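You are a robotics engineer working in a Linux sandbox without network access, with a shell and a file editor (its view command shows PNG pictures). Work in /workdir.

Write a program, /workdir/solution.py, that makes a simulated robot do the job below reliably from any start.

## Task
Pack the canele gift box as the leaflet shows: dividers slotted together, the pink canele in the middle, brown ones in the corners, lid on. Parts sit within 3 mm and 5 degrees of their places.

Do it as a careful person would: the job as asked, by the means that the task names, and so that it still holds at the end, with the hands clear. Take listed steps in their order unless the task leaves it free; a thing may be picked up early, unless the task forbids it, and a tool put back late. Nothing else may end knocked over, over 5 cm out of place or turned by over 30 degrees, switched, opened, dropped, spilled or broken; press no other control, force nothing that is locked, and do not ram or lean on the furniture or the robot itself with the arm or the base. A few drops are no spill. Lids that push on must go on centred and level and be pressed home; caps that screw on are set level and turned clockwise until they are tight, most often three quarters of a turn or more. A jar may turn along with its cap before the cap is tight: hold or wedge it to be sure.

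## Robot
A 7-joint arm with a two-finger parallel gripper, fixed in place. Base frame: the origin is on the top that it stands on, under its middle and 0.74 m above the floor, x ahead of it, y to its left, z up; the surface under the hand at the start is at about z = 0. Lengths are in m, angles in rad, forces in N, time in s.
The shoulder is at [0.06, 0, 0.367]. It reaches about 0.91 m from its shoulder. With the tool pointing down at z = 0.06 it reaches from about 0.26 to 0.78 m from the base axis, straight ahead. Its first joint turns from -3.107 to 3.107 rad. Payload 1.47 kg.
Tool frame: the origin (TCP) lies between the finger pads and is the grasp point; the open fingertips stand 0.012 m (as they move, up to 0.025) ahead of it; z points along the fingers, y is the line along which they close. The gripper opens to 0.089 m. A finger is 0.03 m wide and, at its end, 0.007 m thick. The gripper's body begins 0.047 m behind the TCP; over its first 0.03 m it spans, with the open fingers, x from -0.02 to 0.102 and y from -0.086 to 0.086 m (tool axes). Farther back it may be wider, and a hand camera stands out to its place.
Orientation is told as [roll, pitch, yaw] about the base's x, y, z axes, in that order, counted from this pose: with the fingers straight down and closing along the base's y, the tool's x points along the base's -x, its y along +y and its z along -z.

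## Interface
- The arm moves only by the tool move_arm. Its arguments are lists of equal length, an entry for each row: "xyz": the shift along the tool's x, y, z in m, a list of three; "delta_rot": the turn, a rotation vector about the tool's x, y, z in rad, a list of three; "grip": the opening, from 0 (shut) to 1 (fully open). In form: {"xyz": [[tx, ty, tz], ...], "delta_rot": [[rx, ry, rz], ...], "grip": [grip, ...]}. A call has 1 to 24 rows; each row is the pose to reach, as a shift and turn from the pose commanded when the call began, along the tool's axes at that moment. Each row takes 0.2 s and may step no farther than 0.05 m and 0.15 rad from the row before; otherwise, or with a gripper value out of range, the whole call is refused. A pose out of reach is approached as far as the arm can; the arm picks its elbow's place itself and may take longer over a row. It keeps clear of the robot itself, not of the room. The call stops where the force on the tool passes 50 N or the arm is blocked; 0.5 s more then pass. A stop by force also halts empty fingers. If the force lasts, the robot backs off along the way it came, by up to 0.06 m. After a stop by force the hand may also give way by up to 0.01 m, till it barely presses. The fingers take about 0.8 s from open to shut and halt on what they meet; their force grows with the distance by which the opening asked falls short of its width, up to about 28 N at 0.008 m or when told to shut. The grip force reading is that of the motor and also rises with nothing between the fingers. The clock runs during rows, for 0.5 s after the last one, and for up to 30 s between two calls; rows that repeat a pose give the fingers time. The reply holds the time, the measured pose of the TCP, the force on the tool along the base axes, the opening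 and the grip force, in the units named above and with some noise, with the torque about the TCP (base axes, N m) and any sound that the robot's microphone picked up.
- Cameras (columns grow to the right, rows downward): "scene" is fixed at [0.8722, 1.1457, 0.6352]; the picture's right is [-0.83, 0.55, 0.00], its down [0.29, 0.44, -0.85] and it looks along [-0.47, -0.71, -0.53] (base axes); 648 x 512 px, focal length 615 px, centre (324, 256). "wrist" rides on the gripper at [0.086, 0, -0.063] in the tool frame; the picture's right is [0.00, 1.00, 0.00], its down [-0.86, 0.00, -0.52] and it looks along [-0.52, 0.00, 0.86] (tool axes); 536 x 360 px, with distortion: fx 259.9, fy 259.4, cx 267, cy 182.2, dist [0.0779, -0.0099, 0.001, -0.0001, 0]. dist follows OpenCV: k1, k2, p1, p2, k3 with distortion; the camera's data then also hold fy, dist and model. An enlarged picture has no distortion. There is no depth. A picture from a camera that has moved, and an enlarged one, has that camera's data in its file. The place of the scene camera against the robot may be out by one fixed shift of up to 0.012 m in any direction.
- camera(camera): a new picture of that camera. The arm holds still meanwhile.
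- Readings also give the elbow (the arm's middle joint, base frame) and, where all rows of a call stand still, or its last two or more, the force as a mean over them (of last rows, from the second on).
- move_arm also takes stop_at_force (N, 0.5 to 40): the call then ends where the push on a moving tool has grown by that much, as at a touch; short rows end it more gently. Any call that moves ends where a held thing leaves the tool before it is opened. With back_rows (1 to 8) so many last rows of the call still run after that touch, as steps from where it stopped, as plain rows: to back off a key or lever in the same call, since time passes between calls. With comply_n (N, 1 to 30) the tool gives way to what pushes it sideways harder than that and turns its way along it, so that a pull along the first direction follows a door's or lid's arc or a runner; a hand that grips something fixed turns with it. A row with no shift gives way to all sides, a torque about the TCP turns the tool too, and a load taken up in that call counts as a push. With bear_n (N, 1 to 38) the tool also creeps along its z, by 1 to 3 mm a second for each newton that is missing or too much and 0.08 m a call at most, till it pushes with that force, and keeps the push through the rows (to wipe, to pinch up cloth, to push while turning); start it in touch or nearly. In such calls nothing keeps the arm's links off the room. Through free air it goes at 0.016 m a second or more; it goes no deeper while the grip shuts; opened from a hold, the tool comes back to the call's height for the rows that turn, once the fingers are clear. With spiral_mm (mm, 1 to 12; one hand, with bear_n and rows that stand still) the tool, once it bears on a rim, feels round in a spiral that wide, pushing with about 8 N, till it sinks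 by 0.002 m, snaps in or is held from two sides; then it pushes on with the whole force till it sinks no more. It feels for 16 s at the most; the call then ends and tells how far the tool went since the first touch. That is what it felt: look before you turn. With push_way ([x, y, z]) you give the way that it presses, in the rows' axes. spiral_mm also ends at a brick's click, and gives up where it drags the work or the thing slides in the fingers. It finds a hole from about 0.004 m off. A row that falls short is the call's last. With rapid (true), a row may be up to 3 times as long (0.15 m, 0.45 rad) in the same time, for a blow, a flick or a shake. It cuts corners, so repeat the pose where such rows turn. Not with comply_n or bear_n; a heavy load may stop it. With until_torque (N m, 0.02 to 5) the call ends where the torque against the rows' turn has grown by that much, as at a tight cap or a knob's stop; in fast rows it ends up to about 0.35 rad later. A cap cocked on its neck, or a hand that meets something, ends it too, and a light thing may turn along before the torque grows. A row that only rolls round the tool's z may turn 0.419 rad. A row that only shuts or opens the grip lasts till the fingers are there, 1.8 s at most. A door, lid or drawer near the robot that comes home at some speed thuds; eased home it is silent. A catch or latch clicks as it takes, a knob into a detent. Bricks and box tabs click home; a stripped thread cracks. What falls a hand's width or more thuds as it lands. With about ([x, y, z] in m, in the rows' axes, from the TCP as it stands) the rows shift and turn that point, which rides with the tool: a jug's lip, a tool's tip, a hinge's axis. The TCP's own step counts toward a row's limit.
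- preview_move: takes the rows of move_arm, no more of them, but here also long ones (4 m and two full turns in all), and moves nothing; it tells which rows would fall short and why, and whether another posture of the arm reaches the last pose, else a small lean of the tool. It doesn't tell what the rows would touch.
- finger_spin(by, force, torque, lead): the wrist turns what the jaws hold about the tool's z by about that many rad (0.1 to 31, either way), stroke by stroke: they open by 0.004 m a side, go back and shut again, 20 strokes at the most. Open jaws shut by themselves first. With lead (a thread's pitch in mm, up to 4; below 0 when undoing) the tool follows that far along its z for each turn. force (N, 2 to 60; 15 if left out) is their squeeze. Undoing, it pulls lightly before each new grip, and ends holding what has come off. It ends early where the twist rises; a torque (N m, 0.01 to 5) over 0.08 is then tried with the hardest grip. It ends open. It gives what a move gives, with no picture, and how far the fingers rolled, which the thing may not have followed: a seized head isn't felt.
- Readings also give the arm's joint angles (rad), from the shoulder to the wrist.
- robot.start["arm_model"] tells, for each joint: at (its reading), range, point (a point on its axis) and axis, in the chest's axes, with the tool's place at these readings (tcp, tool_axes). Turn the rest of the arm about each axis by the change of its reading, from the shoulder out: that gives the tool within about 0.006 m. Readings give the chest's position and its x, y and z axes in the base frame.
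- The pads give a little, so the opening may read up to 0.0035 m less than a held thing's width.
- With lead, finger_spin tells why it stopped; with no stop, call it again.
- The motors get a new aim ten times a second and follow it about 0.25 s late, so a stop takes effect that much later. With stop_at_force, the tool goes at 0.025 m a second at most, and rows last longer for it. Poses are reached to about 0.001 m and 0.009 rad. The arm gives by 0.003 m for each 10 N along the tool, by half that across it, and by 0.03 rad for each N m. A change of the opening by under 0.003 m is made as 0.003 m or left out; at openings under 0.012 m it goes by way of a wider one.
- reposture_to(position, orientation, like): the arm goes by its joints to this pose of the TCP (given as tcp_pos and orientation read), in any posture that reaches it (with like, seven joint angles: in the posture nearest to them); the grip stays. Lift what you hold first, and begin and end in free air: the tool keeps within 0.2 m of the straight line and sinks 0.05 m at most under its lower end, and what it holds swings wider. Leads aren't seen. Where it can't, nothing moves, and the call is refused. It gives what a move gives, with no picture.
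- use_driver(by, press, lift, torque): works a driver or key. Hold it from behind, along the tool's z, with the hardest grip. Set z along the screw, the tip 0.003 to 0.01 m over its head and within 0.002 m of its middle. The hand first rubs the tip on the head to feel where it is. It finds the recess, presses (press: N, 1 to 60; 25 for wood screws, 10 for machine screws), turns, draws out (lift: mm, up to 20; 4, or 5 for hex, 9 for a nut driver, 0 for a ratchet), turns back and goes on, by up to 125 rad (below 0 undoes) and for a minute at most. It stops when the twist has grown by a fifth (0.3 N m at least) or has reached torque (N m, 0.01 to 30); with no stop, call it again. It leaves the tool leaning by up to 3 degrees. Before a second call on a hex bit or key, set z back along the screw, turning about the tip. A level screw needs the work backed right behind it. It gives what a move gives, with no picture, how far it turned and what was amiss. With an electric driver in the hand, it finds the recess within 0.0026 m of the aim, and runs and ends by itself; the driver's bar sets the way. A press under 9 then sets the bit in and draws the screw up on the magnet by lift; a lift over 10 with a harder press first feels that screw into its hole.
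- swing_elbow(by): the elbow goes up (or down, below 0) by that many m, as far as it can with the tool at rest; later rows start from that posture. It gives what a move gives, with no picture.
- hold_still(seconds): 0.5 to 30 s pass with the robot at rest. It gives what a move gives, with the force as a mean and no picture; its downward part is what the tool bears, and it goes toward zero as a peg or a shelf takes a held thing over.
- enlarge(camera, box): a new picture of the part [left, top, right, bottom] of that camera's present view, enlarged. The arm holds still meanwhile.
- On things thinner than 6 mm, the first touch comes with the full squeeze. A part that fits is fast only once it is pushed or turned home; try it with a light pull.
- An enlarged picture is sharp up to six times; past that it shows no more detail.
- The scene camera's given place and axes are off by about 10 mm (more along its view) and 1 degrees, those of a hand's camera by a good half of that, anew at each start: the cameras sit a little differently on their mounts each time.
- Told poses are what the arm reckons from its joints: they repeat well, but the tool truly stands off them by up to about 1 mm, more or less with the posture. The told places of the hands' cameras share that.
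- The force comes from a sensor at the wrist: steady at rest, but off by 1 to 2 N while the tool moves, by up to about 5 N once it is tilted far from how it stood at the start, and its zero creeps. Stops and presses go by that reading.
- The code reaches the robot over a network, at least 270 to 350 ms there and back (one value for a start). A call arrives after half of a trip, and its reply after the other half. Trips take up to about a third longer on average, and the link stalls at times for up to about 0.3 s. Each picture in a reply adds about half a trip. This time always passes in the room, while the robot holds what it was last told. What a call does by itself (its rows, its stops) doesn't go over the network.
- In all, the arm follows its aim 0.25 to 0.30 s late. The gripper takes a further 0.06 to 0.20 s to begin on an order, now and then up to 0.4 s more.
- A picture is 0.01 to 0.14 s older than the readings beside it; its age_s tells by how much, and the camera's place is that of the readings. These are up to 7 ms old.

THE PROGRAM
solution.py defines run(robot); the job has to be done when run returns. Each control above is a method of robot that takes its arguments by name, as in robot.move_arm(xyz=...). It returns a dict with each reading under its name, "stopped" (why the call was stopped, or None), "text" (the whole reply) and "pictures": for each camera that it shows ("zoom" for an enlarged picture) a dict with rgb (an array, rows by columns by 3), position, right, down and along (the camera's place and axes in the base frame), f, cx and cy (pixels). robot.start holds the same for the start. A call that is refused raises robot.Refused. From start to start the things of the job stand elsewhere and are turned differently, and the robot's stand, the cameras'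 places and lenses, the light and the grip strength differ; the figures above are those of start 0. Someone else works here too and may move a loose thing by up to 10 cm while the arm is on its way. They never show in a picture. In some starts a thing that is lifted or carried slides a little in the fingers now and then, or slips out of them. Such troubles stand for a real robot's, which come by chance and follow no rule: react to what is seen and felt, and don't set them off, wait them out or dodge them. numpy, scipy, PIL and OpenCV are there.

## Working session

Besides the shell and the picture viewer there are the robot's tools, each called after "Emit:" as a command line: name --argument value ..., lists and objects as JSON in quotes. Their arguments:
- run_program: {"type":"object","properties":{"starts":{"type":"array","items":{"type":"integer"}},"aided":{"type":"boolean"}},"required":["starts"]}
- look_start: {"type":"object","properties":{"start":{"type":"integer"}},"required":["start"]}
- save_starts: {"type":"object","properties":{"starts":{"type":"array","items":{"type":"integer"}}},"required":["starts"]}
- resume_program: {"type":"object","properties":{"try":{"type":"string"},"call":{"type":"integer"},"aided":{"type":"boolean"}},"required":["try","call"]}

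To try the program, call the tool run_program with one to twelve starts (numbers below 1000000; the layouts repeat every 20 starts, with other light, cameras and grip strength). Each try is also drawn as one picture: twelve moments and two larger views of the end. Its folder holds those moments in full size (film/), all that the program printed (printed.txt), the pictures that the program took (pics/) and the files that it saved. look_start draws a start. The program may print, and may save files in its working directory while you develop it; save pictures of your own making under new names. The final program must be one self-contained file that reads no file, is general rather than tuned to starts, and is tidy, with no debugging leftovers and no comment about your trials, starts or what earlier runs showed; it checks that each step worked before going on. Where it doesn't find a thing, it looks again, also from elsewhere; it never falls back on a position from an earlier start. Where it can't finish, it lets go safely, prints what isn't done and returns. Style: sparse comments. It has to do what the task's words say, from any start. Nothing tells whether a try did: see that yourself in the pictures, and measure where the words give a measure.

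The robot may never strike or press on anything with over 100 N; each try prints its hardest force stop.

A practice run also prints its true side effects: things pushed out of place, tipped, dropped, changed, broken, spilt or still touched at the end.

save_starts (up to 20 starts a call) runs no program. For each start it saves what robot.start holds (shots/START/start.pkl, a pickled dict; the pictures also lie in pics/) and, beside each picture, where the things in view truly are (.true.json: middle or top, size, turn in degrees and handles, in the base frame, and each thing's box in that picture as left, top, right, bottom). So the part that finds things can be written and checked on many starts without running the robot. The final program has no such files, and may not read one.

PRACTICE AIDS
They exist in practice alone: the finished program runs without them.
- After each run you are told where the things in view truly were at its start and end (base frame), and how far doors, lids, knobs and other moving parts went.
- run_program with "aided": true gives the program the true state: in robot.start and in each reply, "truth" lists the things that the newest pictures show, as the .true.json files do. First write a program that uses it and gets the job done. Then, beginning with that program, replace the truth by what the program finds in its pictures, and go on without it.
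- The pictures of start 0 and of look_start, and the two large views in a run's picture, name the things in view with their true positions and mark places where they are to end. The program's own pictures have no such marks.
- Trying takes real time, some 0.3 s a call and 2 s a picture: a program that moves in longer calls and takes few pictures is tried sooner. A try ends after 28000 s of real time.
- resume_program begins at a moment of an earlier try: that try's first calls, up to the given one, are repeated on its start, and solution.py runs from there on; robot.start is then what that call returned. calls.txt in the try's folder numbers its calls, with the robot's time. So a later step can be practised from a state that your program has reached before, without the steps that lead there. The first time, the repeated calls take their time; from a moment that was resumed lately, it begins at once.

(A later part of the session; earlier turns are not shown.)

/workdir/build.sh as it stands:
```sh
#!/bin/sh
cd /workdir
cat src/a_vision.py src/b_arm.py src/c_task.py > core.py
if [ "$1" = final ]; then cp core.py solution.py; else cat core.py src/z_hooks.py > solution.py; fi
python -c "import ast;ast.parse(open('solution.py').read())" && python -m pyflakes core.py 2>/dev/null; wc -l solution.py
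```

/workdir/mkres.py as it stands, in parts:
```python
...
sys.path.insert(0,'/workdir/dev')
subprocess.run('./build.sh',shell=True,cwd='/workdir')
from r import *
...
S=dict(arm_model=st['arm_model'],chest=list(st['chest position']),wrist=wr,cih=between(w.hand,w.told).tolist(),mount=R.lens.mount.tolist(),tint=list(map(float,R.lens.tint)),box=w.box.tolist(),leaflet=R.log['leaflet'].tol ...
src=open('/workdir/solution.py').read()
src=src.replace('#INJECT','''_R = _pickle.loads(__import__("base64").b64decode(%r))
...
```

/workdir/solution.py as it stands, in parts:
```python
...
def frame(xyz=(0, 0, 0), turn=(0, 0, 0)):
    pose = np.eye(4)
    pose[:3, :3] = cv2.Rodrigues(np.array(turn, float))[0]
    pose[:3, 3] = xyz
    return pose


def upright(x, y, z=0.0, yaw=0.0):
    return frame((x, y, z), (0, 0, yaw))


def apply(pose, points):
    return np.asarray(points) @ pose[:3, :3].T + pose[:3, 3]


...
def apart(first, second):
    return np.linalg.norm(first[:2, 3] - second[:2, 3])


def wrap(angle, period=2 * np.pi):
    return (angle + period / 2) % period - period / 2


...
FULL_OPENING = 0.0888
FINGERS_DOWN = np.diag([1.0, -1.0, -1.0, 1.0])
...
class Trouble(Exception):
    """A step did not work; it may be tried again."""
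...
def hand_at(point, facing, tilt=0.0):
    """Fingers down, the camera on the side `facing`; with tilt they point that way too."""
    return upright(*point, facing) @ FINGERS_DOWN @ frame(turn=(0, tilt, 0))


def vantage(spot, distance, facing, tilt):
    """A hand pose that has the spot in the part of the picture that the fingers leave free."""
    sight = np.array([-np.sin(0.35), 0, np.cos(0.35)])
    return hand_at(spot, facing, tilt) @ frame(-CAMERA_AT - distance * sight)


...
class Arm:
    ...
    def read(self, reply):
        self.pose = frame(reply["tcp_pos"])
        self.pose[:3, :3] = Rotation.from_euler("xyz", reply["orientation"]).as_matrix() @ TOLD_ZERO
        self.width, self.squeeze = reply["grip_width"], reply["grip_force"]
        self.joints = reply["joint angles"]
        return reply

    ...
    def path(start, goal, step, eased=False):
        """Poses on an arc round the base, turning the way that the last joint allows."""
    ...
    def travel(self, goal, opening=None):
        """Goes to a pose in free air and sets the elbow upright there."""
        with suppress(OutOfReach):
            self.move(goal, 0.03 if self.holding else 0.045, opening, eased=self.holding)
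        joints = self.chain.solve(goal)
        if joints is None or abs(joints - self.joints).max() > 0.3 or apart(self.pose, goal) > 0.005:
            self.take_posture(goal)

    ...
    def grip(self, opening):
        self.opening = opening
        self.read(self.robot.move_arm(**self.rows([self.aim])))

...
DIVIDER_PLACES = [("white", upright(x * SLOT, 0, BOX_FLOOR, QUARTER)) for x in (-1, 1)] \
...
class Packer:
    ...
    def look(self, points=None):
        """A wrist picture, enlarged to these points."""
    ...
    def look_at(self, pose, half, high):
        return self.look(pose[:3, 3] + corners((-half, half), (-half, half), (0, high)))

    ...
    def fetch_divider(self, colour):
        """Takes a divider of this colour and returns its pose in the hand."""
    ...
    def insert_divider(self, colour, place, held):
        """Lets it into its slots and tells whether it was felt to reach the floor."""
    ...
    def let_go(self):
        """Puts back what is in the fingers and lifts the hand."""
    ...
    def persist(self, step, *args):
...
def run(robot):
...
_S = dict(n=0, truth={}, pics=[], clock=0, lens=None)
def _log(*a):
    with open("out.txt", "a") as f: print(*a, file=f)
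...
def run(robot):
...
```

```bash
cd /workdir && grep -v "fit#" runs/026_start31/out.txt | cut -c1-170; grep "fit#4[01].* fit_lid" runs/026_start31/out.txt | awk '$13>"m0.5"' | grep "m0.[6-9]" | cut -c1-150
```

```text
STEP pack_lid
   391 move t696 [320.1 640.1 219.7] F[-0.3, 0.4, -0.4] w88.7/88.8 g0.0 q=0.6,-0.0,1.9,-0.0,0.0,0.0 e0.58  
   393 move t698 [315.1 664.7 209.6] F[0.1, 0.8, -0.2] w88.7/88.8 g0.0 q=0.7,-0.0,1.8,-0.0,-0.1,0.0 e0.57  
   395 move t701 [351.4 545.  248.6] F[-0.4, 0.1, 0.0] w88.7/88.8 g0.1 q=0.4,-0.0,2.0,0.0,0.4,-0.0 e0.62  
   397 move t703 [442.2 531.4 235.6] F[-0.5, 0.4, -0.5] w88.7/88.8 g0.1 q=0.4,-0.0,2.0,0.0,0.2,-0.0 e0.61  
   399 move t707 [450.4 688.5 113.3] F[-0.5, 0.8, -0.2] w0.0/0.0 g22.7 q=1.1,-0.0,1.3,0.0,-0.1,-0.0 e0.45  
   400 move t712 [450.5 688.8  74.3] F[-0.6, 1.5, -0.3] w0.0/0.0 g22.2 q=1.2,0.0,1.3,0.0,-0.1,-0.0 e0.42 touch4 
   401 move t713 [450.7 688.7  73.4] F[-0.1, 1.2, 0.8] w0.0/0.0 g22.9 q=1.2,0.0,1.3,0.0,-0.1,-0.0 e0.42 touch4 ("stopped in row 3: the force on the tool changed by as muc
   402 move t714 [450.7 688.8  73.4] F[-0.9, -0.4, 3.0] w0.0/0.0 g22.2 q=1.2,0.0,1.3,0.0,-0.2,-0.0 e0.42  
   403 move t718 [393.3 693.9  73.5] F[1.4, 0.9, 2.9] w0.0/0.0 g22.2 q=1.2,-0.1,1.4,0.1,-0.2,0.0 e0.44  
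   404 move t719 [391.1 693.4 128.3] F[-0.1, 0.5, -0.5] w0.0/0.0 g22.3 q=1.0,-0.1,1.5,0.1,-0.2,0.0 e0.48  
TROUBLE pack_lid the lid is out of reach call 404
   405 move t720 [391.6 693.9 129. ] F[-0.5, 0.6, -0.1] w12.0/12.0 g0.0 q=1.0,-0.1,1.5,0.1,-0.2,0.0 e0.48  
STEP pack_lid
   406 move t723 [343.2 382.  239.8] F[-0.2, 0.6, 0.1] w88.7/88.8 g0.0 q=0.4,-1.5,2.4,0.2,0.6,0.8 e0.64  
   407 repo t727 [343.7 382.3 240.7] F[-0.8, 0.3, -0.4] w88.7/-1.0 g0.0 q=0.0,-0.0,2.3,-0.5,0.6,1.3 e0.66  
   409 move t730 [319.8 639.7 220.9] F[0.0, 0.7, -0.3] w88.7/88.8 g0.0 q=0.6,0.2,1.8,-0.8,0.1,0.6 e0.58  
   410 repo t733 [319.8 640.  219.9] F[-0.2, 0.3, 0.0] w88.7/-1.0 g0.0 q=0.6,0.0,1.9,-0.0,0.0,0.0 e0.58  
STEP check_caneles
   412 move t737 [343.9 382.4 191.2] F[-0.6, 0.3, -0.2] w88.7/88.8 g0.1 q=0.3,-1.1,2.4,-0.0,0.4,1.0 e0.64  
   413 repo t740 [344.4 382.5 191.6] F[-0.7, 0.4, -0.4] w88.7/-1.0 g0.1 q=0.1,0.0,2.4,-0.6,0.5,1.4 e0.65  
   415 move t743 [320.7 640.1 219.6] F[-0.8, 0.2, -0.2] w88.7/88.8 g0.1 q=0.6,0.3,1.8,-0.8,0.1,0.7 e0.58  
   416 repo t745 [320.5 640.5 219.5] F[-0.4, 0.4, 0.0] w88.7/-1.0 g0.1 q=0.6,0.0,1.9,-0.0,0.0,0.0 e0.58  
   418 move t748 [431.8 728.5 122.1] F[-0.6, 1.1, -0.8] w59.5/60.0 g0.1 q=1.2,0.0,1.2,-0.0,-0.2,0.0 e0.42  
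   420 move t750 [443.5 753.7 105.8] F[-0.4, 1.1, -0.1] w44.7/45.0 g0.0 q=1.4,0.0,0.9,-0.0,-0.1,0.0 e0.37  
   421 move t753 [443.1 753.3  75.4] F[0.1, 1.0, -0.5] w44.7/45.0 g0.1 q=1.5,0.0,0.8,-0.0,-0.1,0.0 e0.34 touch5 
   422 move t754 [443.  753.2  75.2] F[-0.5, 0.6, 0.2] w23.2/0.0 g27.7 q=1.5,0.0,0.8,-0.0,-0.1,0.0 e0.34  
   423 move t756 [443.7 753.7 145.8] F[-0.2, 1.2, -0.7] w23.2/0.0 g27.9 q=1.3,0.0,1.0,-0.0,-0.0,0.0 e0.41  
   424 move t760 [383.8 574.1 181.7] F[0.1, 1.0, -1.2] w23.2/0.0 g27.8 q=0.8,0.5,2.0,-0.5,-0.4,-0.1 e0.55  
   426 move t764 [400.8 375.1 132.8] F[0.0, 0.9, -1.1] w23.2/0.0 g27.9 q=0.7,0.5,2.4,-0.9,-0.6,-0.2 e0.55  
   428 move t765 [400.7 374.4 125.7] F[0.1, 1.0, -1.0] w23.2/0.0 g28.4 q=0.8,0.4,2.4,-0.9,-0.6,-0.2 e0.55  
   429 move t770 [401.7 374.8 101.5] F[0.0, 1.1, -1.1] w23.2/0.0 g28.1 q=0.8,0.4,2.4,-0.8,-0.7,-0.3 e0.53 touch3 
   430 move t771 [400.8 375.3 100.2] F[0.1, 0.9, -1.2] w23.2/0.0 g27.8 q=0.8,0.4,2.4,-0.8,-0.7,-0.3 e0.53 touch3 
   431 move t775 [401.6 375.2  82.1] F[-0.2, 0.8, 0.2] w23.2/0.0 g27.9 q=0.9,0.4,2.4,-0.8,-0.7,-0.3 e0.51 touch8 ("stopped in row 12: the force on the tool changed by as 
   432 move t776 [401.  374.1  82. ] F[0.2, 0.9, -0.3] w45.5/45.0 g0.1 q=0.9,0.4,2.4,-0.8,-0.7,-0.3 e0.51  
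   433 move t778 [400.8 374.1 121.5] F[0.1, 1.0, -0.3] w45.5/45.0 g0.2 q=0.8,0.4,2.4,-0.9,-0.6,-0.2 e0.54  
   434 move t782 [344.2 381.3 241.4] F[-0.5, 0.3, -0.5] w88.7/88.8 g0.1 q=0.4,-1.5,2.4,0.3,0.6,0.7 e0.63  
   435 repo t785 [344.7 382.5 242.2] F[-0.4, 0.4, -0.5] w88.7/-1.0 g0.0 q=0.0,-0.1,2.3,-0.5,0.6,1.3 e0.66  
     fit#411 fit_lid lid [448.4 764.2 0.0 y78.5 t0.0] d[-1.5  0.6  0. ] m0.66 n74 doubt0.08 err [-0.6  1.2 -0.5] tyaw 78.0 ttilt 0
     fit#411 fit_lid lid [448.5 764.2 0.0 y78.6 t0.4] d[-1.5  0.5  0. ] m0.74 n83 doubt0.11 err [-0.3  1.2 -0.5] tyaw 78.0 ttilt 0
     fit#411 fit_lid lid [448.5 764.2 0.1 y78.6 t0.4] d[  9.8  -9.3 -24.9] m0.74 n83 doubt0.11 err [-0.3  1.2 -0.4] tyaw 78.0 ttilt 0
     fit#417 fit_lid lid [448.1 764.3 0.0 y78.5 t0.0] d[-0.9 -2.1  0. ] m0.62 n70 doubt0.08 err [-0.9  1.3 -0.5] tyaw 78.0 ttilt 0
     fit#417 fit_lid lid [448.1 764.3 0.1 y78.5 t0.4] d[-0.8 -2.1  0.1] m0.70 n78 doubt0.11 err [-0.7  1.5 -0.4] tyaw 78.0 ttilt 0
     fit#417 fit_lid lid [448.1 764.3 0.1 y78.5 t0.4] d[  9.9  -9.  -24.9] m0.70 n78 doubt0.11 err [-0.7  1.5 -0.4] tyaw 78.0 ttilt 0
     fit#419 fit_lid lid [448.3 764.1 0.5 y78.4 t0.2] d[-0.2 -0.2  0.4] m0.94 n60 doubt0.21 err [-0.6  1.2 -0. ] tyaw 78.0 ttilt 0
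```

```bash
cd /workdir && cat > inj.py <<'E'
"""inj.py FILE: builds solution.py with the practice scenario in FILE and a way to drop what is carried."""
import sys, subprocess
subprocess.run('./build.sh',shell=True,cwd='/workdir')
base='''
_D = dict(chance=lambda: 0.0, rng=None)
_move = Arm.move
def _move2(self, goal, step=0.045, opening=None, touch=None, eased=False):
    if _D["rng"] is None: _D["rng"] = np.random.default_rng(int(abs(self.robot.start["tcp_pos"][0]) * 1e4 + self.robot.start["pictures"]["wrist"]["rgb"].sum()) % 99991)
    if self.holding and not touch and apart(goal, self.aim) > 0.06 and _D["rng"].random() < _D["chance"]():
        poses = self.path(self.aim, goal, step, eased)[:22]
        k = int(_D["rng"].integers(1, len(poses) + 1))
        rows = self.rows(poses[:k + 2]); wide = min(1, (self.width + 0.012) / FULL_OPENING)
        rows["grip"] = [g if i < k - 1 else wide for i, g in enumerate(rows["grip"])]
        self.read(self.robot.move_arm(**rows)); self.aim = poses[:k + 2][-1]
        self.grip(self.opening)
        _log("INJECTED drop row", k, "of", len(poses)); print("DROP", _S["n"], k, len(poses))
        raise Trouble("the move was stopped: the held thing left the tool (injected)")
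    return _move(self, goal, step, opening, touch, eased)
Arm.move = _move2
'''
s=open('/workdir/solution.py').read().replace('#INJECT',base+open(sys.argv[1]).read())
open('/workdir/solution.py','w').write(s)
E
cat > sc1.py <<'E'
def _run(robot):
    P = Packer(robot); P.persist(P.get_bearings)
    first = int(_D["rng"].integers(0, 3))
    for k, (colour, place) in enumerate(DIVIDER_PLACES[:first + 2]):
        if k < first:
            P.persist(P.pack_divider, colour, place); continue
        _D["chance"] = lambda: 1.0
        try:
            held = P.fetch_divider(colour); before = _S["truth"]
            P.insert_divider(colour, place, held)
        except Trouble as e:
            if "injected" not in str(e): print(e); P.let_go(); continue
        _D["chance"] = lambda: 0.0
        P.let_go()
        spot = apply(P.box, (0, 0.1, 0.015))
        P.arm.travel(vantage(spot, 0.34, P.outward, 0.35), FULL_OPENING); P.look(); n = _S["n"]
        old = [t["centre"] for t in before if t["name"] == "box divider"] + [apply(P.box @ p, (0, 0, 0.013)) for _, p in DIVIDER_PLACES[:first]] + _S.setdefault("old", [])
        T = [t for t in _S["truth"] if t["name"] == "box divider"]
        t = max(T, key=lambda t: min(np.linalg.norm(np.subtract(t["centre"], o)) for o in old) + 0.0005 * t["tilt"] * (t["centre"] not in _S["old"]))
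        _S["old"].append(t["centre"])
        print("FELL", n, colour, (apply(np.linalg.inv(P.box), t["centre"]) * 1000).round(), "yaw", round(wrap(np.radians(t["yaw"]) - P.outward, np.pi) * 57.3), "tilt", t["tilt"])
        _log("FELL", n, colour, t)
        yaw = P.outward + wrap(np.radians(t["yaw"]) - P.outward, np.pi)
        pose = upright(*t["centre"], yaw)
        for side in (-1, 0, 1):
            P.arm.travel(pose @ hand_at((0, 0, 0), 0) @ frame(turn=(0.4 * side, 0, 0)) @ FINGERS_DOWN @ vantage((0, 0, 0), 0.24, 0, 0.3), FULL_OPENING)
            P.look_at(upright(*t["centre"][:2]), 0.095, 0.04)
E
python inj.py sc1.py
```

```text
1496 solution.py
```

Emit:
run_program --starts '[20,22,23,24,26,28,32,33,34,37,39,43]' --aided true

```text
start 20: the program ran to its end; ended at 94 s after 50 calls; force stops 0; side effects: none; picture: runs/027_start20/film.png
truly, at the start (base frame, m): paulownia box middle [0.476, 0.33, 0.016], turned 98.0 degrees; box divider middle [0.493, 0.472, 0.023], turned -178.0 degrees; box divider middle [0.492, 0.506, 0.023], turned -178.0 degrees; box divider middle [0.491, 0.54, 0.023], turned -178.0 degrees; box divider middle [0.49, 0.574, 0.023], turned -178.0 degrees; plain canele middle [0.375, 0.005, 0.029], turned 90.0 degrees; plain canele middle [0.375, 0.08, 0.029], turned 107.0 degrees; plain canele middle [0.375, 0.155, 0.029], turned 124.0 degrees; plain canele middle [0.45, 0.005, 0.029], turned 141.0 degrees; matcha canele middle [0.45, 0.08, 0.029], turned 158.0 degrees; matcha canele middle [0.45, 0.155, 0.029], turned 175.0 degrees; matcha canele middle [0.525, 0.005, 0.029], turned -168.0 degrees; matcha canele middle [0.525, 0.08, 0.029], turned -151.0 degrees; berry canele middle [0.525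, 0.155, 0.029], turned -134.0 degrees; wooden box lid middle [0.396, 0.738, 0.036], turned 25.0 degrees; canele box leaflet middle [0.21, 0.372, 0.133], turned 90.0 degrees
truly, at the end (base frame, m): paulownia box middle [0.476, 0.33, 0.016], turned 98.0 degrees; box divider middle [0.449, 0.326, 0.019], turned -82.0 degrees; box divider middle [0.502, 0.364, 0.035], turned -91.0 degrees; box divider middle [0.491, 0.541, 0.023], turned -178.0 degrees; box divider middle [0.49, 0.575, 0.023], turned -178.0 degrees; plain canele middle [0.375, 0.005, 0.029], turned 90.0 degrees; plain canele middle [0.375, 0.08, 0.029], turned 107.0 degrees; plain canele middle [0.375, 0.155, 0.029], turned 124.0 degrees; plain canele middle [0.45, 0.005, 0.029], turned 141.0 degrees; matcha canele middle [0.45, 0.08, 0.029], turned 158.0 degrees; matcha canele middle [0.45, 0.155, 0.029], turned 175.0 degrees; matcha canele middle [0.525, 0.005, 0.029], turned -168.0 degrees; matcha canele middle [0.525, 0.08, 0.029], turned -151.0 degrees; berry canele middle [0.525, 0.155, 0.029], turned -134.0 degrees; wooden box lid middle [0.396, 0.738, 0.036], turned 25.0 degrees; canele box leaflet middle [0.21, 0.372, 0.133], turned 90.0 degrees
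DROP 45 16 19
FELL 49 white [31. 30. 35.] yaw 81 tilt 12
^^^^^^^^^^^^^^^^^^^^^^^
  File "solution.py", line 1529, in _run
    P.arm.travel(pose @ hand_at((0, 0, 0), 0) @ frame(turn=(0.4 * side, 0, 0)) @ FINGERS_DOWN @ vantage((0, 0, 0), 0.24, 0, 0.3), FULL_OPENING)
    ~~~~~~~~~~~~^^^^^^^^^^^^^^^^^^^^^^^^^^^^^^^^^^^^^^^^^^^^^^^^^^^^^^^^^^^^^^^^^^^^^^^^^^^^^^^^^^^^^^^^^^^^^^^^^^^^^^^^^^^^^^^^^^^^^^^^^^^^^^^
  File "solution.py", line 619, in travel
    self.take_posture(goal)
    ~~~~~~~~~~~~~~~~~^^^^^^
  File "solution.py", line 636, in take_posture
    raise OutOfReach("the arm does not get there")
<run_path>.OutOfReach: the arm does not get there

off  calls 50

start 22: the program ran to its end; ended at 108 s after 58 calls; force stops 0; side effects: none; picture: runs/027_start22/film.png
truly, at the start (base frame, m): paulownia box middle [0.405, 0.371, 0.016], turned 90.0 degrees; box divider middle [0.42, 0.529, 0.023], turned -178.0 degrees; box divider middle [0.419, 0.563, 0.023], turned -178.0 degrees; box divider middle [0.418, 0.597, 0.023], turned -178.0 degrees; box divider middle [0.417, 0.631, 0.023], turned -178.0 degrees; plain canele middle [0.325, 0.055, 0.029], turned 90.0 degrees; plain canele middle [0.325, 0.13, 0.029], turned 107.0 degrees; plain canele middle [0.325, 0.205, 0.029], turned 124.0 degrees; plain canele middle [0.4, 0.055, 0.029], turned 141.0 degrees; matcha canele middle [0.4, 0.13, 0.029], turned 158.0 degrees; matcha canele middle [0.4, 0.205, 0.029], turned 175.0 degrees; matcha canele middle [0.443, -0.017, 0.019], turned -98.0 degrees; matcha canele middle [0.475, 0.13, 0.029], turned -151.0 degrees; berry canele middle [0.475, 0.205, 0.029], turned -134.0 degrees; wooden box lid middle [0.312, 0.791, 0.036], turned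 -15.0 degrees; canele board middle [0.4, 0.13, 0.005], turned 90.0 degrees
truly, at the end (base frame, m): paulownia box middle [0.404, 0.371, 0.016], turned 90.0 degrees; box divider middle [0.423, 0.497, 0.002], turned -180.0 degrees; box divider middle [0.378, 0.371, 0.019], turned -90.0 degrees; box divider middle [0.418, 0.597, 0.023], turned -178.0 degrees; box divider middle [0.417, 0.631, 0.023], turned -178.0 degrees; plain canele middle [0.325, 0.055, 0.029], turned 90.0 degrees; plain canele middle [0.325, 0.13, 0.029], turned 107.0 degrees; plain canele middle [0.325, 0.205, 0.029], turned 124.0 degrees; plain canele middle [0.4, 0.055, 0.029], turned 141.0 degrees; matcha canele middle [0.4, 0.13, 0.029], turned 158.0 degrees; matcha canele middle [0.4, 0.205, 0.029], turned 175.0 degrees; matcha canele middle [0.443, -0.017, 0.019], turned -98.0 degrees; matcha canele middle [0.475, 0.13, 0.029], turned -151.0 degrees; berry canele middle [0.475, 0.205, 0.029], turned -134.0 degrees; wooden box lid middle [0.312, 0.791, 0.036], turned -15.0 degrees; divider board middle [0.418, 0.58, 0.01], turned 92.0 degrees
DROP 48 4 18
FELL 53 white [ 18. 126.   2.] yaw 0 tilt 90
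^^^^^^^^^^^^^^^^^^^^^^^
  File "solution.py", line 1529, in _run
    P.arm.travel(pose @ hand_at((0, 0, 0), 0) @ frame(turn=(0.4 * side, 0, 0)) @ FINGERS_DOWN @ vantage((0, 0, 0), 0.24, 0, 0.3), FULL_OPENING)
    ~~~~~~~~~~~~^^^^^^^^^^^^^^^^^^^^^^^^^^^^^^^^^^^^^^^^^^^^^^^^^^^^^^^^^^^^^^^^^^^^^^^^^^^^^^^^^^^^^^^^^^^^^^^^^^^^^^^^^^^^^^^^^^^^^^^^^^^^^^^
  File "solution.py", line 619, in travel
    self.take_posture(goal)
    ~~~~~~~~~~~~~~~~~^^^^^^
  File "solution.py", line 636, in take_posture
    raise OutOfReach("the arm does not get there")
<run_path>.OutOfReach: the arm does not get there

off  calls 58

start 23: the program ran to its end; ended at 59 s after 34 calls; force stops 0; side effects: none; picture: runs/027_start23/film.png
truly, at the start (base frame, m): paulownia box middle [0.392, 0.363, 0.016], turned 92.0 degrees; box divider middle [0.4, 0.524, 0.023], turned -180.0 degrees; box divider middle [0.4, 0.558, 0.023], turned -180.0 degrees; box divider middle [0.4, 0.592, 0.023], turned -180.0 degrees; box divider middle [0.4, 0.626, 0.023], turned -180.0 degrees; plain canele middle [0.325, 0.055, 0.029], turned 90.0 degrees; plain canele middle [0.325, 0.13, 0.029], turned 107.0 degrees; plain canele middle [0.325, 0.205, 0.029], turned 124.0 degrees; plain canele middle [0.4, 0.055, 0.029], turned 141.0 degrees; matcha canele middle [0.4, 0.13, 0.029], turned 158.0 degrees; matcha canele middle [0.4, 0.205, 0.029], turned 175.0 degrees; matcha canele middle [0.467, 0.019, 0.029], turned 25.0 degrees; matcha canele middle [0.475, 0.13, 0.029], turned -151.0 degrees; berry canele middle [0.475, 0.205, 0.029], turned -134.0 degrees; wooden box lid middle [0.351, 0.786, 0.036], turned -166.0 degrees; canele box leaflet middle [0.158, 0.421, 0.133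], turned 90.0 degrees
truly, at the end (base frame, m): paulownia box middle [0.392, 0.363, 0.016], turned 92.0 degrees; box divider middle [0.4, 0.524, 0.023], turned -180.0 degrees; box divider middle [0.4, 0.57, 0.017], turned -180.0 degrees; box divider middle [0.4, 0.592, 0.023], turned -180.0 degrees; box divider middle [0.4, 0.626, 0.023], turned -180.0 degrees; plain canele middle [0.325, 0.055, 0.029], turned 90.0 degrees; plain canele middle [0.325, 0.13, 0.029], turned 107.0 degrees; plain canele middle [0.325, 0.205, 0.029], turned 124.0 degrees; plain canele middle [0.4, 0.055, 0.029], turned 141.0 degrees; matcha canele middle [0.4, 0.13, 0.029], turned 158.0 degrees; matcha canele middle [0.4, 0.205, 0.029], turned 175.0 degrees; matcha canele middle [0.467, 0.019, 0.029], turned 25.0 degrees; matcha canele middle [0.475, 0.13, 0.029], turned -151.0 degrees; berry canele middle [0.475, 0.205, 0.029], turned -134.0 degrees; wooden box lid middle [0.351, 0.786, 0.036], turned -166.0 degrees; divider board middle [0.4, 0.575, 0.01], turned 90.0 degrees
DROP 27 2 19
FELL 32 white [ 17. 206.  17.] yaw -2 tilt 117
^^^^^^^^^^^^^^^^^^^^^^^
  File "solution.py", line 1529, in _run
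    P.arm.travel(pose @ hand_at((0, 0, 0), 0) @ frame(turn=(0.4 * side, 0, 0)) @ FINGERS_DOWN @ vantage((0, 0, 0), 0.24, 0, 0.3), FULL_OPENING)
    ~~~~~~~~~~~~^^^^^^^^^^^^^^^^^^^^^^^^^^^^^^^^^^^^^^^^^^^^^^^^^^^^^^^^^^^^^^^^^^^^^^^^^^^^^^^^^^^^^^^^^^^^^^^^^^^^^^^^^^^^^^^^^^^^^^^^^^^^^^^
  File "solution.py", line 619, in travel
    self.take_posture(goal)
    ~~~~~~~~~~~~~~~~~^^^^^^
  File "solution.py", line 636, in take_posture
    raise OutOfReach("the arm does not get there")
<run_path>.OutOfReach: the arm does not get there

start 24: the program ran to its end; ended at 170 s after 98 calls; force stops 0; side effects: none; picture: runs/027_start24/film.png
truly, at the start (base frame, m): paulownia box middle [0.483, 0.333, 0.016], turned 82.0 degrees; box divider middle [0.45, 0.474, 0.023], turned -180.0 degrees; box divider middle [0.45, 0.508, 0.023], turned -180.0 degrees; box divider middle [0.45, 0.542, 0.023], turned -180.0 degrees; box divider middle [0.45, 0.576, 0.023], turned -180.0 degrees; plain canele middle [0.375, 0.005, 0.029], turned 90.0 degrees; plain canele middle [0.375, 0.08, 0.029], turned 107.0 degrees; plain canele middle [0.375, 0.155, 0.029], turned 124.0 degrees; plain canele middle [0.45, 0.005, 0.029], turned 141.0 degrees; matcha canele middle [0.45, 0.08, 0.029], turned 158.0 degrees; matcha canele middle [0.45, 0.155, 0.029], turned 175.0 degrees; matcha canele middle [0.49, -0.064, 0.019], turned -32.0 degrees; matcha canele middle [0.525, 0.08, 0.029], turned -151.0 degrees; berry canele middle [0.525, 0.155, 0.029], turned -134.0 degrees; wooden box lid middle [0.359, 0.737, 0.036], turned 91.0 degrees; canele box leaflet middle [0.214, 0.38, 0.133], turned 90.0 degrees
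truly, at the end (base frame, m): paulownia box middle [0.483, 0.334, 0.016], turned 82.0 degrees; box divider middle [0.509, 0.33, 0.019], turned -98.0 degrees; box divider middle [0.456, 0.337, 0.019], turned -98.0 degrees; box divider middle [0.496, 0.349, 0.034], turned 173.0 degrees; box divider middle [0.5, 0.442, 0.007], turned 175.0 degrees; plain canele middle [0.375, 0.005, 0.029], turned 90.0 degrees; plain canele middle [0.375, 0.08, 0.029], turned 107.0 degrees; plain canele middle [0.375, 0.155, 0.029], turned 124.0 degrees; plain canele middle [0.45, 0.005, 0.029], turned 141.0 degrees; matcha canele middle [0.45, 0.08, 0.029], turned 158.0 degrees; matcha canele middle [0.45, 0.155, 0.029], turned 175.0 degrees; matcha canele middle [0.49, -0.064, 0.019], turned -32.0 degrees; matcha canele middle [0.525, 0.08, 0.029], turned -151.0 degrees; berry canele middle [0.525, 0.155, 0.029], turned -134.0 degrees; wooden box lid middle [0.359, 0.737, 0.036], turned 91.0 degrees; divider board middle [0.45, 0.527, 0.01], turned 90.0 degrees
DROP 67 10 14
FELL 71 red [11. 16. 34.] yaw 1 tilt 90
DROP 89 9 13
FELL 93 red [  2. 109.   7.] yaw 3 tilt 74
^^^^^^^^^^^^^^^^^^^^^^^
  File "solution.py", line 1529, in _run
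    P.arm.travel(pose @ hand_at((0, 0, 0), 0) @ frame(turn=(0.4 * side, 0, 0)) @ FINGERS_DOWN @ vantage((0, 0, 0), 0.24, 0, 0.3), FULL_OPENING)
    ~~~~~~~~~~~~^^^^^^^^^^^^^^^^^^^^^^^^^^^^^^^^^^^^^^^^^^^^^^^^^^^^^^^^^^^^^^^^^^^^^^^^^^^^^^^^^^^^^^^^^^^^^^^^^^^^^^^^^^^^^^^^^^^^^^^^^^^^^^^
  File "solution.py", line 619, in travel
    self.take_posture(goal)
    ~~~~~~~~~~~~~~~~~^^^^^^
  File "solution.py", line 636, in take_posture
    raise OutOfReach("the arm does not get there")
<run_path>.OutOfReach: the arm does not get there

off  calls 98

start 26: the program ran to its end; ended at 143 s after 82 calls; force stops 0; side effects: none; picture: runs/027_start26/film.png
truly, at the start (base frame, m): paulownia box middle [0.368, -0.415, 0.016], turned -1.0 degrees; box divider middle [0.524, -0.4, 0.023], turned 90.0 degrees; box divider middle [0.558, -0.4, 0.023], turned 90.0 degrees; box divider middle [0.592, -0.4, 0.023], turned 90.0 degrees; box divider middle [0.626, -0.4, 0.023], turned 90.0 degrees; plain canele middle [0.055, -0.325, 0.029], turned 0.0 degrees; plain canele middle [0.13, -0.325, 0.029], turned 17.0 degrees; plain canele middle [0.205, -0.325, 0.029], turned 34.0 degrees; plain canele middle [0.055, -0.4, 0.029], turned 51.0 degrees; matcha canele middle [0.13, -0.4, 0.029], turned 68.0 degrees; matcha canele middle [0.205, -0.4, 0.029], turned 85.0 degrees; matcha canele middle [0.055, -0.475, 0.029], turned 102.0 degrees; matcha canele middle [0.13, -0.475, 0.029], turned 119.0 degrees; berry canele middle [0.205, -0.475, 0.029], turned 136.0 degrees; wooden box lid middle [0.753, -0.341, 0.036], turned -88.0 degrees; canele box leaflet middle [0.322, -0.159, 0.133], turned -1.0 degrees
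truly, at the end (base frame, m): paulownia box middle [0.369, -0.416, 0.016], turned 0.0 degrees; box divider middle [0.513, -0.404, 0.023], turned 97.0 degrees; box divider middle [0.369, -0.389, 0.019], turned 180.0 degrees; box divider middle [0.436, -0.434, 0.034], turned 90.0 degrees; box divider middle [0.626, -0.4, 0.023], turned 90.0 degrees; plain canele middle [0.055, -0.325, 0.029], turned 0.0 degrees; plain canele middle [0.13, -0.325, 0.029], turned 17.0 degrees; plain canele middle [0.205, -0.325, 0.029], turned 34.0 degrees; plain canele middle [0.055, -0.4, 0.029], turned 51.0 degrees; matcha canele middle [0.13, -0.4, 0.029], turned 68.0 degrees; matcha canele middle [0.205, -0.4, 0.029], turned 85.0 degrees; matcha canele middle [0.055, -0.475, 0.029], turned 102.0 degrees; matcha canele middle [0.13, -0.475, 0.029], turned 119.0 degrees; berry canele middle [0.205, -0.475, 0.029], turned 136.0 degrees; wooden box lid middle [0.753, -0.341, 0.036], turned -88.0 degrees; canele box leaflet middle [0.322, -0.159, 0.133], turned -1.0 degrees
DROP 49 4 18
FELL 53 white [-14. 145.  23.] yaw 8 tilt 0
DROP 71 9 15
FELL 75 red [17. 68. 34.] yaw 1 tilt 90
off  calls 82

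start 28: the program ran to its end; ended at 122 s after 74 calls; force stops 0; side effects: none; picture: runs/027_start28/film.png
truly, at the start (base frame, m): paulownia box middle [0.463, 0.316, 0.016], turned 91.0 degrees; box divider middle [0.462, 0.474, 0.023], turned 179.0 degrees; box divider middle [0.463, 0.508, 0.023], turned 179.0 degrees; box divider middle [0.463, 0.542, 0.023], turned 179.0 degrees; box divider middle [0.463, 0.576, 0.023], turned 179.0 degrees; plain canele middle [0.375, 0.005, 0.029], turned 90.0 degrees; plain canele middle [0.375, 0.08, 0.029], turned 107.0 degrees; plain canele middle [0.375, 0.155, 0.029], turned 124.0 degrees; plain canele middle [0.45, 0.005, 0.029], turned 141.0 degrees; matcha canele middle [0.45, 0.08, 0.029], turned 158.0 degrees; matcha canele middle [0.46, 0.166, 0.029], turned 45.0 degrees; matcha canele middle [0.525, 0.005, 0.029], turned -168.0 degrees; matcha canele middle [0.525, 0.08, 0.029], turned -151.0 degrees; berry canele middle [0.525, 0.155, 0.029], turned -134.0 degrees; wooden box lid middle [0.409, 0.735, 0.036], turned -174.0 degrees; canele board middle [0.45, 0.08, 0.005], turned 90.0 degrees
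truly, at the end (base frame, m): paulownia box middle [0.463, 0.316, 0.016], turned 91.0 degrees; box divider middle [0.467, 0.434, 0.025], turned -145.0 degrees; box divider middle [0.436, 0.316, 0.019], turned -89.0 degrees; box divider middle [0.465, 0.553, 0.017], turned 180.0 degrees; box divider middle [0.463, 0.574, 0.023], turned 180.0 degrees; plain canele middle [0.375, 0.005, 0.029], turned 90.0 degrees; plain canele middle [0.375, 0.08, 0.029], turned 107.0 degrees; plain canele middle [0.375, 0.155, 0.029], turned 124.0 degrees; plain canele middle [0.45, 0.005, 0.029], turned 141.0 degrees; matcha canele middle [0.45, 0.08, 0.029], turned 158.0 degrees; matcha canele middle [0.46, 0.166, 0.029], turned 45.0 degrees; matcha canele middle [0.525, 0.005, 0.029], turned -168.0 degrees; matcha canele middle [0.525, 0.08, 0.029], turned -151.0 degrees; berry canele middle [0.525, 0.155, 0.029], turned -134.0 degrees; wooden box lid middle [0.409, 0.735, 0.036], turned -174.0 degrees; divider board middle [0.463, 0.523, 0.01], turned 90.0 degrees
DROP 46 8 18
FELL 50 white [  7. 118.  25.] yaw 34 tilt 102
DROP 67 2 15
FELL 72 red [  8. 237.  17.] yaw -1 tilt 116
^^^^^^^^^^^^^^^^^^^^^^^
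  File "solution.py", line 1529, in _run
    P.arm.travel(pose @ hand_at((0, 0, 0), 0) @ frame(turn=(0.4 * side, 0, 0)) @ FINGERS_DOWN @ vantage((0, 0, 0), 0.24, 0, 0.3), FULL_OPENING)
    ~~~~~~~~~~~~^^^^^^^^^^^^^^^^^^^^^^^^^^^^^^^^^^^^^^^^^^^^^^^^^^^^^^^^^^^^^^^^^^^^^^^^^^^^^^^^^^^^^^^^^^^^^^^^^^^^^^^^^^^^^^^^^^^^^^^^^^^^^^^
  File "solution.py", line 619, in travel
    self.take_posture(goal)
    ~~~~~~~~~~~~~~~~~^^^^^^
  File "solution.py", line 636, in take_posture
    raise OutOfReach("the arm does not get there")
<run_path>.OutOfReach: the arm does not get there

off  calls 74

start 32: the program ran to its end; ended at 195 s after 105 calls; force stops 0; side effects: none; picture: runs/027_start32/film.png
truly, at the start (base frame, m): paulownia box middle [0.455, 0.332, 0.016], turned 81.0 degrees; box divider middle [0.45, 0.474, 0.023], turned -180.0 degrees; box divider middle [0.45, 0.508, 0.023], turned -180.0 degrees; box divider middle [0.45, 0.542, 0.023], turned -180.0 degrees; box divider middle [0.45, 0.576, 0.023], turned -180.0 degrees; plain canele middle [0.375, 0.005, 0.029], turned 90.0 degrees; plain canele middle [0.375, 0.08, 0.029], turned 107.0 degrees; plain canele middle [0.375, 0.155, 0.029], turned 124.0 degrees; plain canele middle [0.45, 0.005, 0.029], turned 141.0 degrees; matcha canele middle [0.45, 0.08, 0.029], turned 158.0 degrees; matcha canele middle [0.46, 0.167, 0.029], turned 66.0 degrees; matcha canele middle [0.525, 0.005, 0.029], turned -168.0 degrees; matcha canele middle [0.525, 0.08, 0.029], turned -151.0 degrees; berry canele middle [0.525, 0.155, 0.029], turned -134.0 degrees; wooden box lid middle [0.433, 0.754, 0.036], turned 1.0 degrees; canele board middle [0.45, 0.08, 0.005], turned 90.0 degrees
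truly, at the end (base frame, m): paulownia box middle [0.455, 0.332, 0.016], turned 81.0 degrees; box divider middle [0.428, 0.336, 0.019], turned -99.0 degrees; box divider middle [0.482, 0.328, 0.019], turned -99.0 degrees; box divider middle [0.469, 0.442, 0.005], turned 178.0 degrees; box divider middle [0.469, 0.29, 0.034], turned 170.0 degrees; plain canele middle [0.375, 0.005, 0.029], turned 90.0 degrees; plain canele middle [0.375, 0.08, 0.029], turned 107.0 degrees; plain canele middle [0.375, 0.155, 0.029], turned 124.0 degrees; plain canele middle [0.45, 0.005, 0.029], turned 141.0 degrees; matcha canele middle [0.45, 0.08, 0.029], turned 158.0 degrees; matcha canele middle [0.46, 0.167, 0.029], turned 66.0 degrees; matcha canele middle [0.525, 0.005, 0.029], turned -168.0 degrees; matcha canele middle [0.525, 0.08, 0.029], turned -151.0 degrees; berry canele middle [0.525, 0.155, 0.029], turned -134.0 degrees; wooden box lid middle [0.433, 0.754, 0.036], turned 1.0 degrees; canele box leaflet middle [0.217, 0.383, 0.133], turned 92.0 degrees
DROP 71 16 16
FELL 76 red [ 21. -39.  34.] yaw -1 tilt 90
DROP 94 5 11
FELL 99 red [ -3. 111.   5.] yaw 7 tilt 75
off  calls 105

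start 33: the program ran to its end; ended at 127 s after 73 calls; force stops 0; side effects: none; picture: runs/027_start33/film.png
truly, at the start (base frame, m): paulownia box middle [0.395, 0.327, 0.016], turned 95.0 degrees; box divider middle [0.384, 0.483, 0.023], turned 167.0 degrees; box divider middle [0.392, 0.516, 0.023], turned 167.0 degrees; box divider middle [0.399, 0.549, 0.023], turned 167.0 degrees; box divider middle [0.407, 0.582, 0.023], turned 167.0 degrees; plain canele middle [0.325, 0.005, 0.029], turned 90.0 degrees; plain canele middle [0.325, 0.08, 0.029], turned 107.0 degrees; plain canele middle [0.325, 0.155, 0.029], turned 124.0 degrees; plain canele middle [0.4, 0.005, 0.029], turned 141.0 degrees; matcha canele middle [0.4, 0.08, 0.029], turned 158.0 degrees; matcha canele middle [0.4, 0.155, 0.029], turned 175.0 degrees; matcha canele middle [0.475, 0.005, 0.029], turned -168.0 degrees; matcha canele middle [0.475, 0.08, 0.029], turned -151.0 degrees; berry canele middle [0.475, 0.155, 0.029], turned -134.0 degrees; wooden box lid middle [0.454, 0.748, 0.036], turned -108.0 degrees; canele board middle [0.4, 0.08, 0.005], turned 90.0 degrees
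truly, at the end (base frame, m): paulownia box middle [0.395, 0.327, 0.016], turned 95.0 degrees; box divider middle [0.4, 0.432, 0.01], turned -172.0 degrees; box divider middle [0.368, 0.325, 0.019], turned -85.0 degrees; box divider middle [0.399, 0.549, 0.023], turned 167.0 degrees; box divider middle [0.407, 0.582, 0.023], turned 167.0 degrees; plain canele middle [0.325, 0.005, 0.029], turned 90.0 degrees; plain canele middle [0.325, 0.08, 0.029], turned 107.0 degrees; plain canele middle [0.325, 0.155, 0.029], turned 124.0 degrees; plain canele middle [0.4, 0.005, 0.029], turned 141.0 degrees; matcha canele middle [0.4, 0.08, 0.029], turned 158.0 degrees; matcha canele middle [0.4, 0.155, 0.029], turned 175.0 degrees; matcha canele middle [0.475, 0.005, 0.029], turned -168.0 degrees; matcha canele middle [0.475, 0.08, 0.029], turned -151.0 degrees; berry canele middle [0.475, 0.155, 0.029], turned -134.0 degrees; wooden box lid middle [0.454, 0.748, 0.036], turned -108.0 degrees; divider board middle [0.395, 0.532, 0.01], turned 77.0 degrees
DROP 45 6 22
FELL 49 white [ 14. 104.  10.] yaw 4 tilt 93
DROP 67 1 15
FELL 71 red [ 23. 221.  23.] yaw -18 tilt 0
^^^^^^^^^^^^^^^^^^^^^^^
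  File "solution.py", line 1529, in _run
    P.arm.travel(pose @ hand_at((0, 0, 0), 0) @ frame(turn=(0.4 * side, 0, 0)) @ FINGERS_DOWN @ vantage((0, 0, 0), 0.24, 0, 0.3), FULL_OPENING)
    ~~~~~~~~~~~~^^^^^^^^^^^^^^^^^^^^^^^^^^^^^^^^^^^^^^^^^^^^^^^^^^^^^^^^^^^^^^^^^^^^^^^^^^^^^^^^^^^^^^^^^^^^^^^^^^^^^^^^^^^^^^^^^^^^^^^^^^^^^^^
  File "solution.py", line 619, in travel
    self.take_posture(goal)
    ~~~~~~~~~~~~~~~~~^^^^^^
  File "solution.py", line 636, in take_posture
    raise OutOfReach("the arm does not get there")
<run_path>.OutOfReach: the arm does not get there

off  calls 73

start 34: the program ran to its end; ended at 131 s after 77 calls; force stops 0; side effects: none; picture: runs/027_start34/film.png
truly, at the start (base frame, m): paulownia box middle [0.395, 0.327, 0.016], turned 94.0 degrees; box divider middle [0.4, 0.474, 0.023], turned -180.0 degrees; box divider middle [0.4, 0.508, 0.023], turned -180.0 degrees; box divider middle [0.4, 0.542, 0.023], turned -180.0 degrees; box divider middle [0.4, 0.576, 0.023], turned -180.0 degrees; plain canele middle [0.325, 0.005, 0.029], turned 90.0 degrees; plain canele middle [0.325, 0.08, 0.029], turned 107.0 degrees; plain canele middle [0.325, 0.155, 0.029], turned 124.0 degrees; plain canele middle [0.4, 0.005, 0.029], turned 141.0 degrees; matcha canele middle [0.4, 0.08, 0.029], turned 158.0 degrees; matcha canele middle [0.4, 0.155, 0.029], turned 175.0 degrees; matcha canele middle [0.46, -0.063, 0.019], turned -77.0 degrees; matcha canele middle [0.475, 0.08, 0.029], turned -151.0 degrees; berry canele middle [0.475, 0.155, 0.029], turned -134.0 degrees; wooden box lid middle [0.377, 0.74, 0.036], turned 115.0 degrees; canele board middle [0.4, 0.08, 0.005], turned 90.0 degrees
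truly, at the end (base frame, m): paulownia box middle [0.395, 0.327, 0.016], turned 93.0 degrees; box divider middle [0.415, 0.403, 0.045], turned -129.0 degrees; box divider middle [0.368, 0.326, 0.019], turned -87.0 degrees; box divider middle [0.404, 0.526, 0.023], turned -180.0 degrees; box divider middle [0.4, 0.576, 0.023], turned -180.0 degrees; plain canele middle [0.325, 0.005, 0.029], turned 90.0 degrees; plain canele middle [0.325, 0.08, 0.029], turned 107.0 degrees; plain canele middle [0.325, 0.155, 0.029], turned 124.0 degrees; plain canele middle [0.4, 0.005, 0.029], turned 141.0 degrees; matcha canele middle [0.4, 0.08, 0.029], turned 158.0 degrees; matcha canele middle [0.4, 0.155, 0.029], turned 175.0 degrees; matcha canele middle [0.46, -0.063, 0.019], turned -77.0 degrees; matcha canele middle [0.475, 0.08, 0.029], turned -151.0 degrees; berry canele middle [0.475, 0.155, 0.029], turned -134.0 degrees; wooden box lid middle [0.377, 0.74, 0.036], turned 115.0 degrees; divider board middle [0.4, 0.525, 0.01], turned 90.0 degrees
DROP 45 11 19
FELL 49 white [25. 75. 45.] yaw 48 tilt 0
DROP 66 3 14
FELL 70 red [ 21. 198.  23.] yaw -3 tilt 0
off  calls 77

start 37: the program ran to its end; ended at 168 s after 95 calls; force stops 0; side effects: none; picture: runs/027_start37/film.png
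truly, at the start (base frame, m): paulownia box middle [0.409, 0.326, 0.016], turned 97.0 degrees; box divider middle [0.4, 0.474, 0.023], turned -180.0 degrees; box divider middle [0.4, 0.508, 0.023], turned -180.0 degrees; box divider middle [0.4, 0.542, 0.023], turned -180.0 degrees; box divider middle [0.4, 0.576, 0.023], turned -180.0 degrees; plain canele middle [0.325, 0.005, 0.029], turned 90.0 degrees; plain canele middle [0.325, 0.08, 0.029], turned 107.0 degrees; plain canele middle [0.325, 0.155, 0.029], turned 124.0 degrees; plain canele middle [0.389, 0.004, 0.029], turned -55.0 degrees; matcha canele middle [0.4, 0.08, 0.029], turned 158.0 degrees; matcha canele middle [0.4, 0.155, 0.029], turned 175.0 degrees; matcha canele middle [0.475, 0.005, 0.029], turned -168.0 degrees; matcha canele middle [0.475, 0.08, 0.029], turned -151.0 degrees; berry canele middle [0.475, 0.155, 0.029], turned -134.0 degrees; wooden box lid middle [0.469, 0.736, 0.036], turned -35.0 degrees; canele box leaflet middle [0.159, 0.369, 0.133], turned 91.0 degrees
truly, at the end (base frame, m): paulownia box middle [0.408, 0.326, 0.016], turned 98.0 degrees; box divider middle [0.436, 0.329, 0.019], turned -82.0 degrees; box divider middle [0.381, 0.322, 0.019], turned -82.0 degrees; box divider middle [0.436, 0.377, 0.034], turned -175.0 degrees; box divider middle [0.399, 0.574, 0.023], turned -180.0 degrees; plain canele middle [0.325, 0.005, 0.029], turned 90.0 degrees; plain canele middle [0.325, 0.08, 0.029], turned 107.0 degrees; plain canele middle [0.325, 0.155, 0.029], turned 124.0 degrees; plain canele middle [0.389, 0.004, 0.029], turned -55.0 degrees; matcha canele middle [0.4, 0.08, 0.029], turned 158.0 degrees; matcha canele middle [0.4, 0.155, 0.029], turned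 175.0 degrees; matcha canele middle [0.475, 0.005, 0.029], turned -168.0 degrees; matcha canele middle [0.475, 0.08, 0.029], turned -151.0 degrees; berry canele middle [0.475, 0.155, 0.029], turned -134.0 degrees; wooden box lid middle [0.469, 0.736, 0.036], turned -35.0 degrees; divider board middle [0.4, 0.523, 0.01], turned 90.0 degrees
DROP 66 9 14
FELL 71 red [34. 47. 34.] yaw -3 tilt 90
DROP 88 1 13
FELL 93 red [ 25. 247.  23.] yaw -8 tilt 0
^^^^^^^^^^^^^^^^^^^^^^^
  File "solution.py", line 1529, in _run
    P.arm.travel(pose @ hand_at((0, 0, 0), 0) @ frame(turn=(0.4 * side, 0, 0)) @ FINGERS_DOWN @ vantage((0, 0, 0), 0.24, 0, 0.3), FULL_OPENING)
    ~~~~~~~~~~~~^^^^^^^^^^^^^^^^^^^^^^^^^^^^^^^^^^^^^^^^^^^^^^^^^^^^^^^^^^^^^^^^^^^^^^^^^^^^^^^^^^^^^^^^^^^^^^^^^^^^^^^^^^^^^^^^^^^^^^^^^^^^^^^
  File "solution.py", line 619, in travel
    self.take_posture(goal)
    ~~~~~~~~~~~~~~~~~^^^^^^
  File "solution.py", line 636, in take_posture
    raise OutOfReach("the arm does not get there")
<run_path>.OutOfReach: the arm does not get there

off  calls 95

start 39: the program ran to its end; ended at 125 s after 75 calls; force stops 0; side effects: none; picture: runs/027_start39/film.png
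truly, at the start (base frame, m): paulownia box middle [0.326, 0.382, 0.016], turned 99.0 degrees; box divider middle [0.276, 0.535, 0.023], turned -177.0 degrees; box divider middle [0.274, 0.569, 0.023], turned -177.0 degrees; box divider middle [0.272, 0.603, 0.023], turned -177.0 degrees; box divider middle [0.27, 0.637, 0.023], turned -177.0 degrees; plain canele middle [0.225, 0.055, 0.029], turned 90.0 degrees; plain canele middle [0.225, 0.13, 0.029], turned 107.0 degrees; plain canele middle [0.225, 0.205, 0.029], turned 124.0 degrees; plain canele middle [0.3, 0.055, 0.029], turned 141.0 degrees; matcha canele middle [0.3, 0.13, 0.029], turned 158.0 degrees; matcha canele middle [0.3, 0.205, 0.029], turned 175.0 degrees; matcha canele middle [0.367, 0.02, 0.029], turned 115.0 degrees; matcha canele middle [0.375, 0.13, 0.029], turned -151.0 degrees; berry canele middle [0.375, 0.205, 0.029], turned -134.0 degrees; wooden box lid middle [0.227, 0.786, 0.036], turned 95.0 degrees; canele board middle [0.3, 0.13, 0.005], turned 90.0 degrees
truly, at the end (base frame, m): paulownia box middle [0.417, 0.364, 0.016], turned 99.0 degrees; box divider middle [0.343, 0.488, 0.009], turned -136.0 degrees; box divider middle [0.322, 0.481, 0.002], turned -167.0 degrees; box divider middle [0.272, 0.603, 0.023], turned -177.0 degrees; box divider middle [0.27, 0.637, 0.023], turned -177.0 degrees; plain canele middle [0.225, 0.055, 0.029], turned 90.0 degrees; plain canele middle [0.225, 0.13, 0.029], turned 107.0 degrees; plain canele middle [0.225, 0.205, 0.029], turned 124.0 degrees; plain canele middle [0.3, 0.055, 0.029], turned 141.0 degrees; matcha canele middle [0.3, 0.13, 0.029], turned 158.0 degrees; matcha canele middle [0.3, 0.205, 0.029], turned 175.0 degrees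; matcha canele middle [0.367, 0.02, 0.029], turned 115.0 degrees; matcha canele middle [0.375, 0.13, 0.029], turned -151.0 degrees; berry canele middle [0.375, 0.205, 0.029], turned -134.0 degrees; wooden box lid middle [0.227, 0.786, 0.036], turned 95.0 degrees; divider board middle [0.273, 0.586, 0.01], turned 93.0 degrees
T 15 get_bearings the box is no longer where it was
DROP 43 6 19
FELL 47 white [-76. 130.   2.] yaw 4 tilt 90
DROP 63 9 19
FELL 67 white [-54. 134.   9.] yaw 35 tilt 74

start 43: the program ran to its end; ended at 107 s after 59 calls; force stops 0; side effects: none; picture: runs/027_start43/film.png
truly, at the start (base frame, m): paulownia box middle [0.392, 0.363, 0.016], turned 92.0 degrees; box divider middle [0.4, 0.524, 0.023], turned -180.0 degrees; box divider middle [0.4, 0.558, 0.023], turned -180.0 degrees; box divider middle [0.4, 0.592, 0.023], turned -180.0 degrees; box divider middle [0.4, 0.626, 0.023], turned -180.0 degrees; plain canele middle [0.325, 0.055, 0.029], turned 90.0 degrees; plain canele middle [0.325, 0.13, 0.029], turned 107.0 degrees; plain canele middle [0.325, 0.205, 0.029], turned 124.0 degrees; plain canele middle [0.4, 0.055, 0.029], turned 141.0 degrees; matcha canele middle [0.4, 0.13, 0.029], turned 158.0 degrees; matcha canele middle [0.4, 0.205, 0.029], turned 175.0 degrees; matcha canele middle [0.467, 0.019, 0.029], turned 25.0 degrees; matcha canele middle [0.475, 0.13, 0.029], turned -151.0 degrees; berry canele middle [0.475, 0.205, 0.029], turned -134.0 degrees; wooden box lid middle [0.351, 0.786, 0.036], turned -166.0 degrees; canele board middle [0.4, 0.13, 0.005], turned 90.0 degrees
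truly, at the end (base frame, m): paulownia box middle [0.392, 0.363, 0.016], turned 92.0 degrees; box divider middle [0.419, 0.383, 0.033], turned -89.0 degrees; box divider middle [0.387, 0.364, 0.02], turned -97.0 degrees; box divider middle [0.4, 0.592, 0.023], turned 180.0 degrees; box divider middle [0.4, 0.626, 0.023], turned 180.0 degrees; plain canele middle [0.325, 0.055, 0.029], turned 90.0 degrees; plain canele middle [0.325, 0.13, 0.029], turned 107.0 degrees; plain canele middle [0.325, 0.205, 0.029], turned 124.0 degrees; plain canele middle [0.4, 0.055, 0.029], turned 141.0 degrees; matcha canele middle [0.4, 0.13, 0.029], turned 158.0 degrees; matcha canele middle [0.4, 0.205, 0.029], turned 175.0 degrees; matcha canele middle [0.467, 0.019, 0.029], turned 25.0 degrees; matcha canele middle [0.475, 0.13, 0.029], turned -151.0 degrees; berry canele middle [0.475, 0.205, 0.029], turned -134.0 degrees; wooden box lid middle [0.351, 0.786, 0.036], turned -166.0 degrees; canele board middle [0.4, 0.13, 0.005], turned 90.0 degrees
DROP 27 17 19
FELL 31 white [-24.  25.  34.] yaw 86 tilt 11
DROP 48 16 19
FELL 52 white [-5.  1. 20.] yaw 81 tilt 90
```

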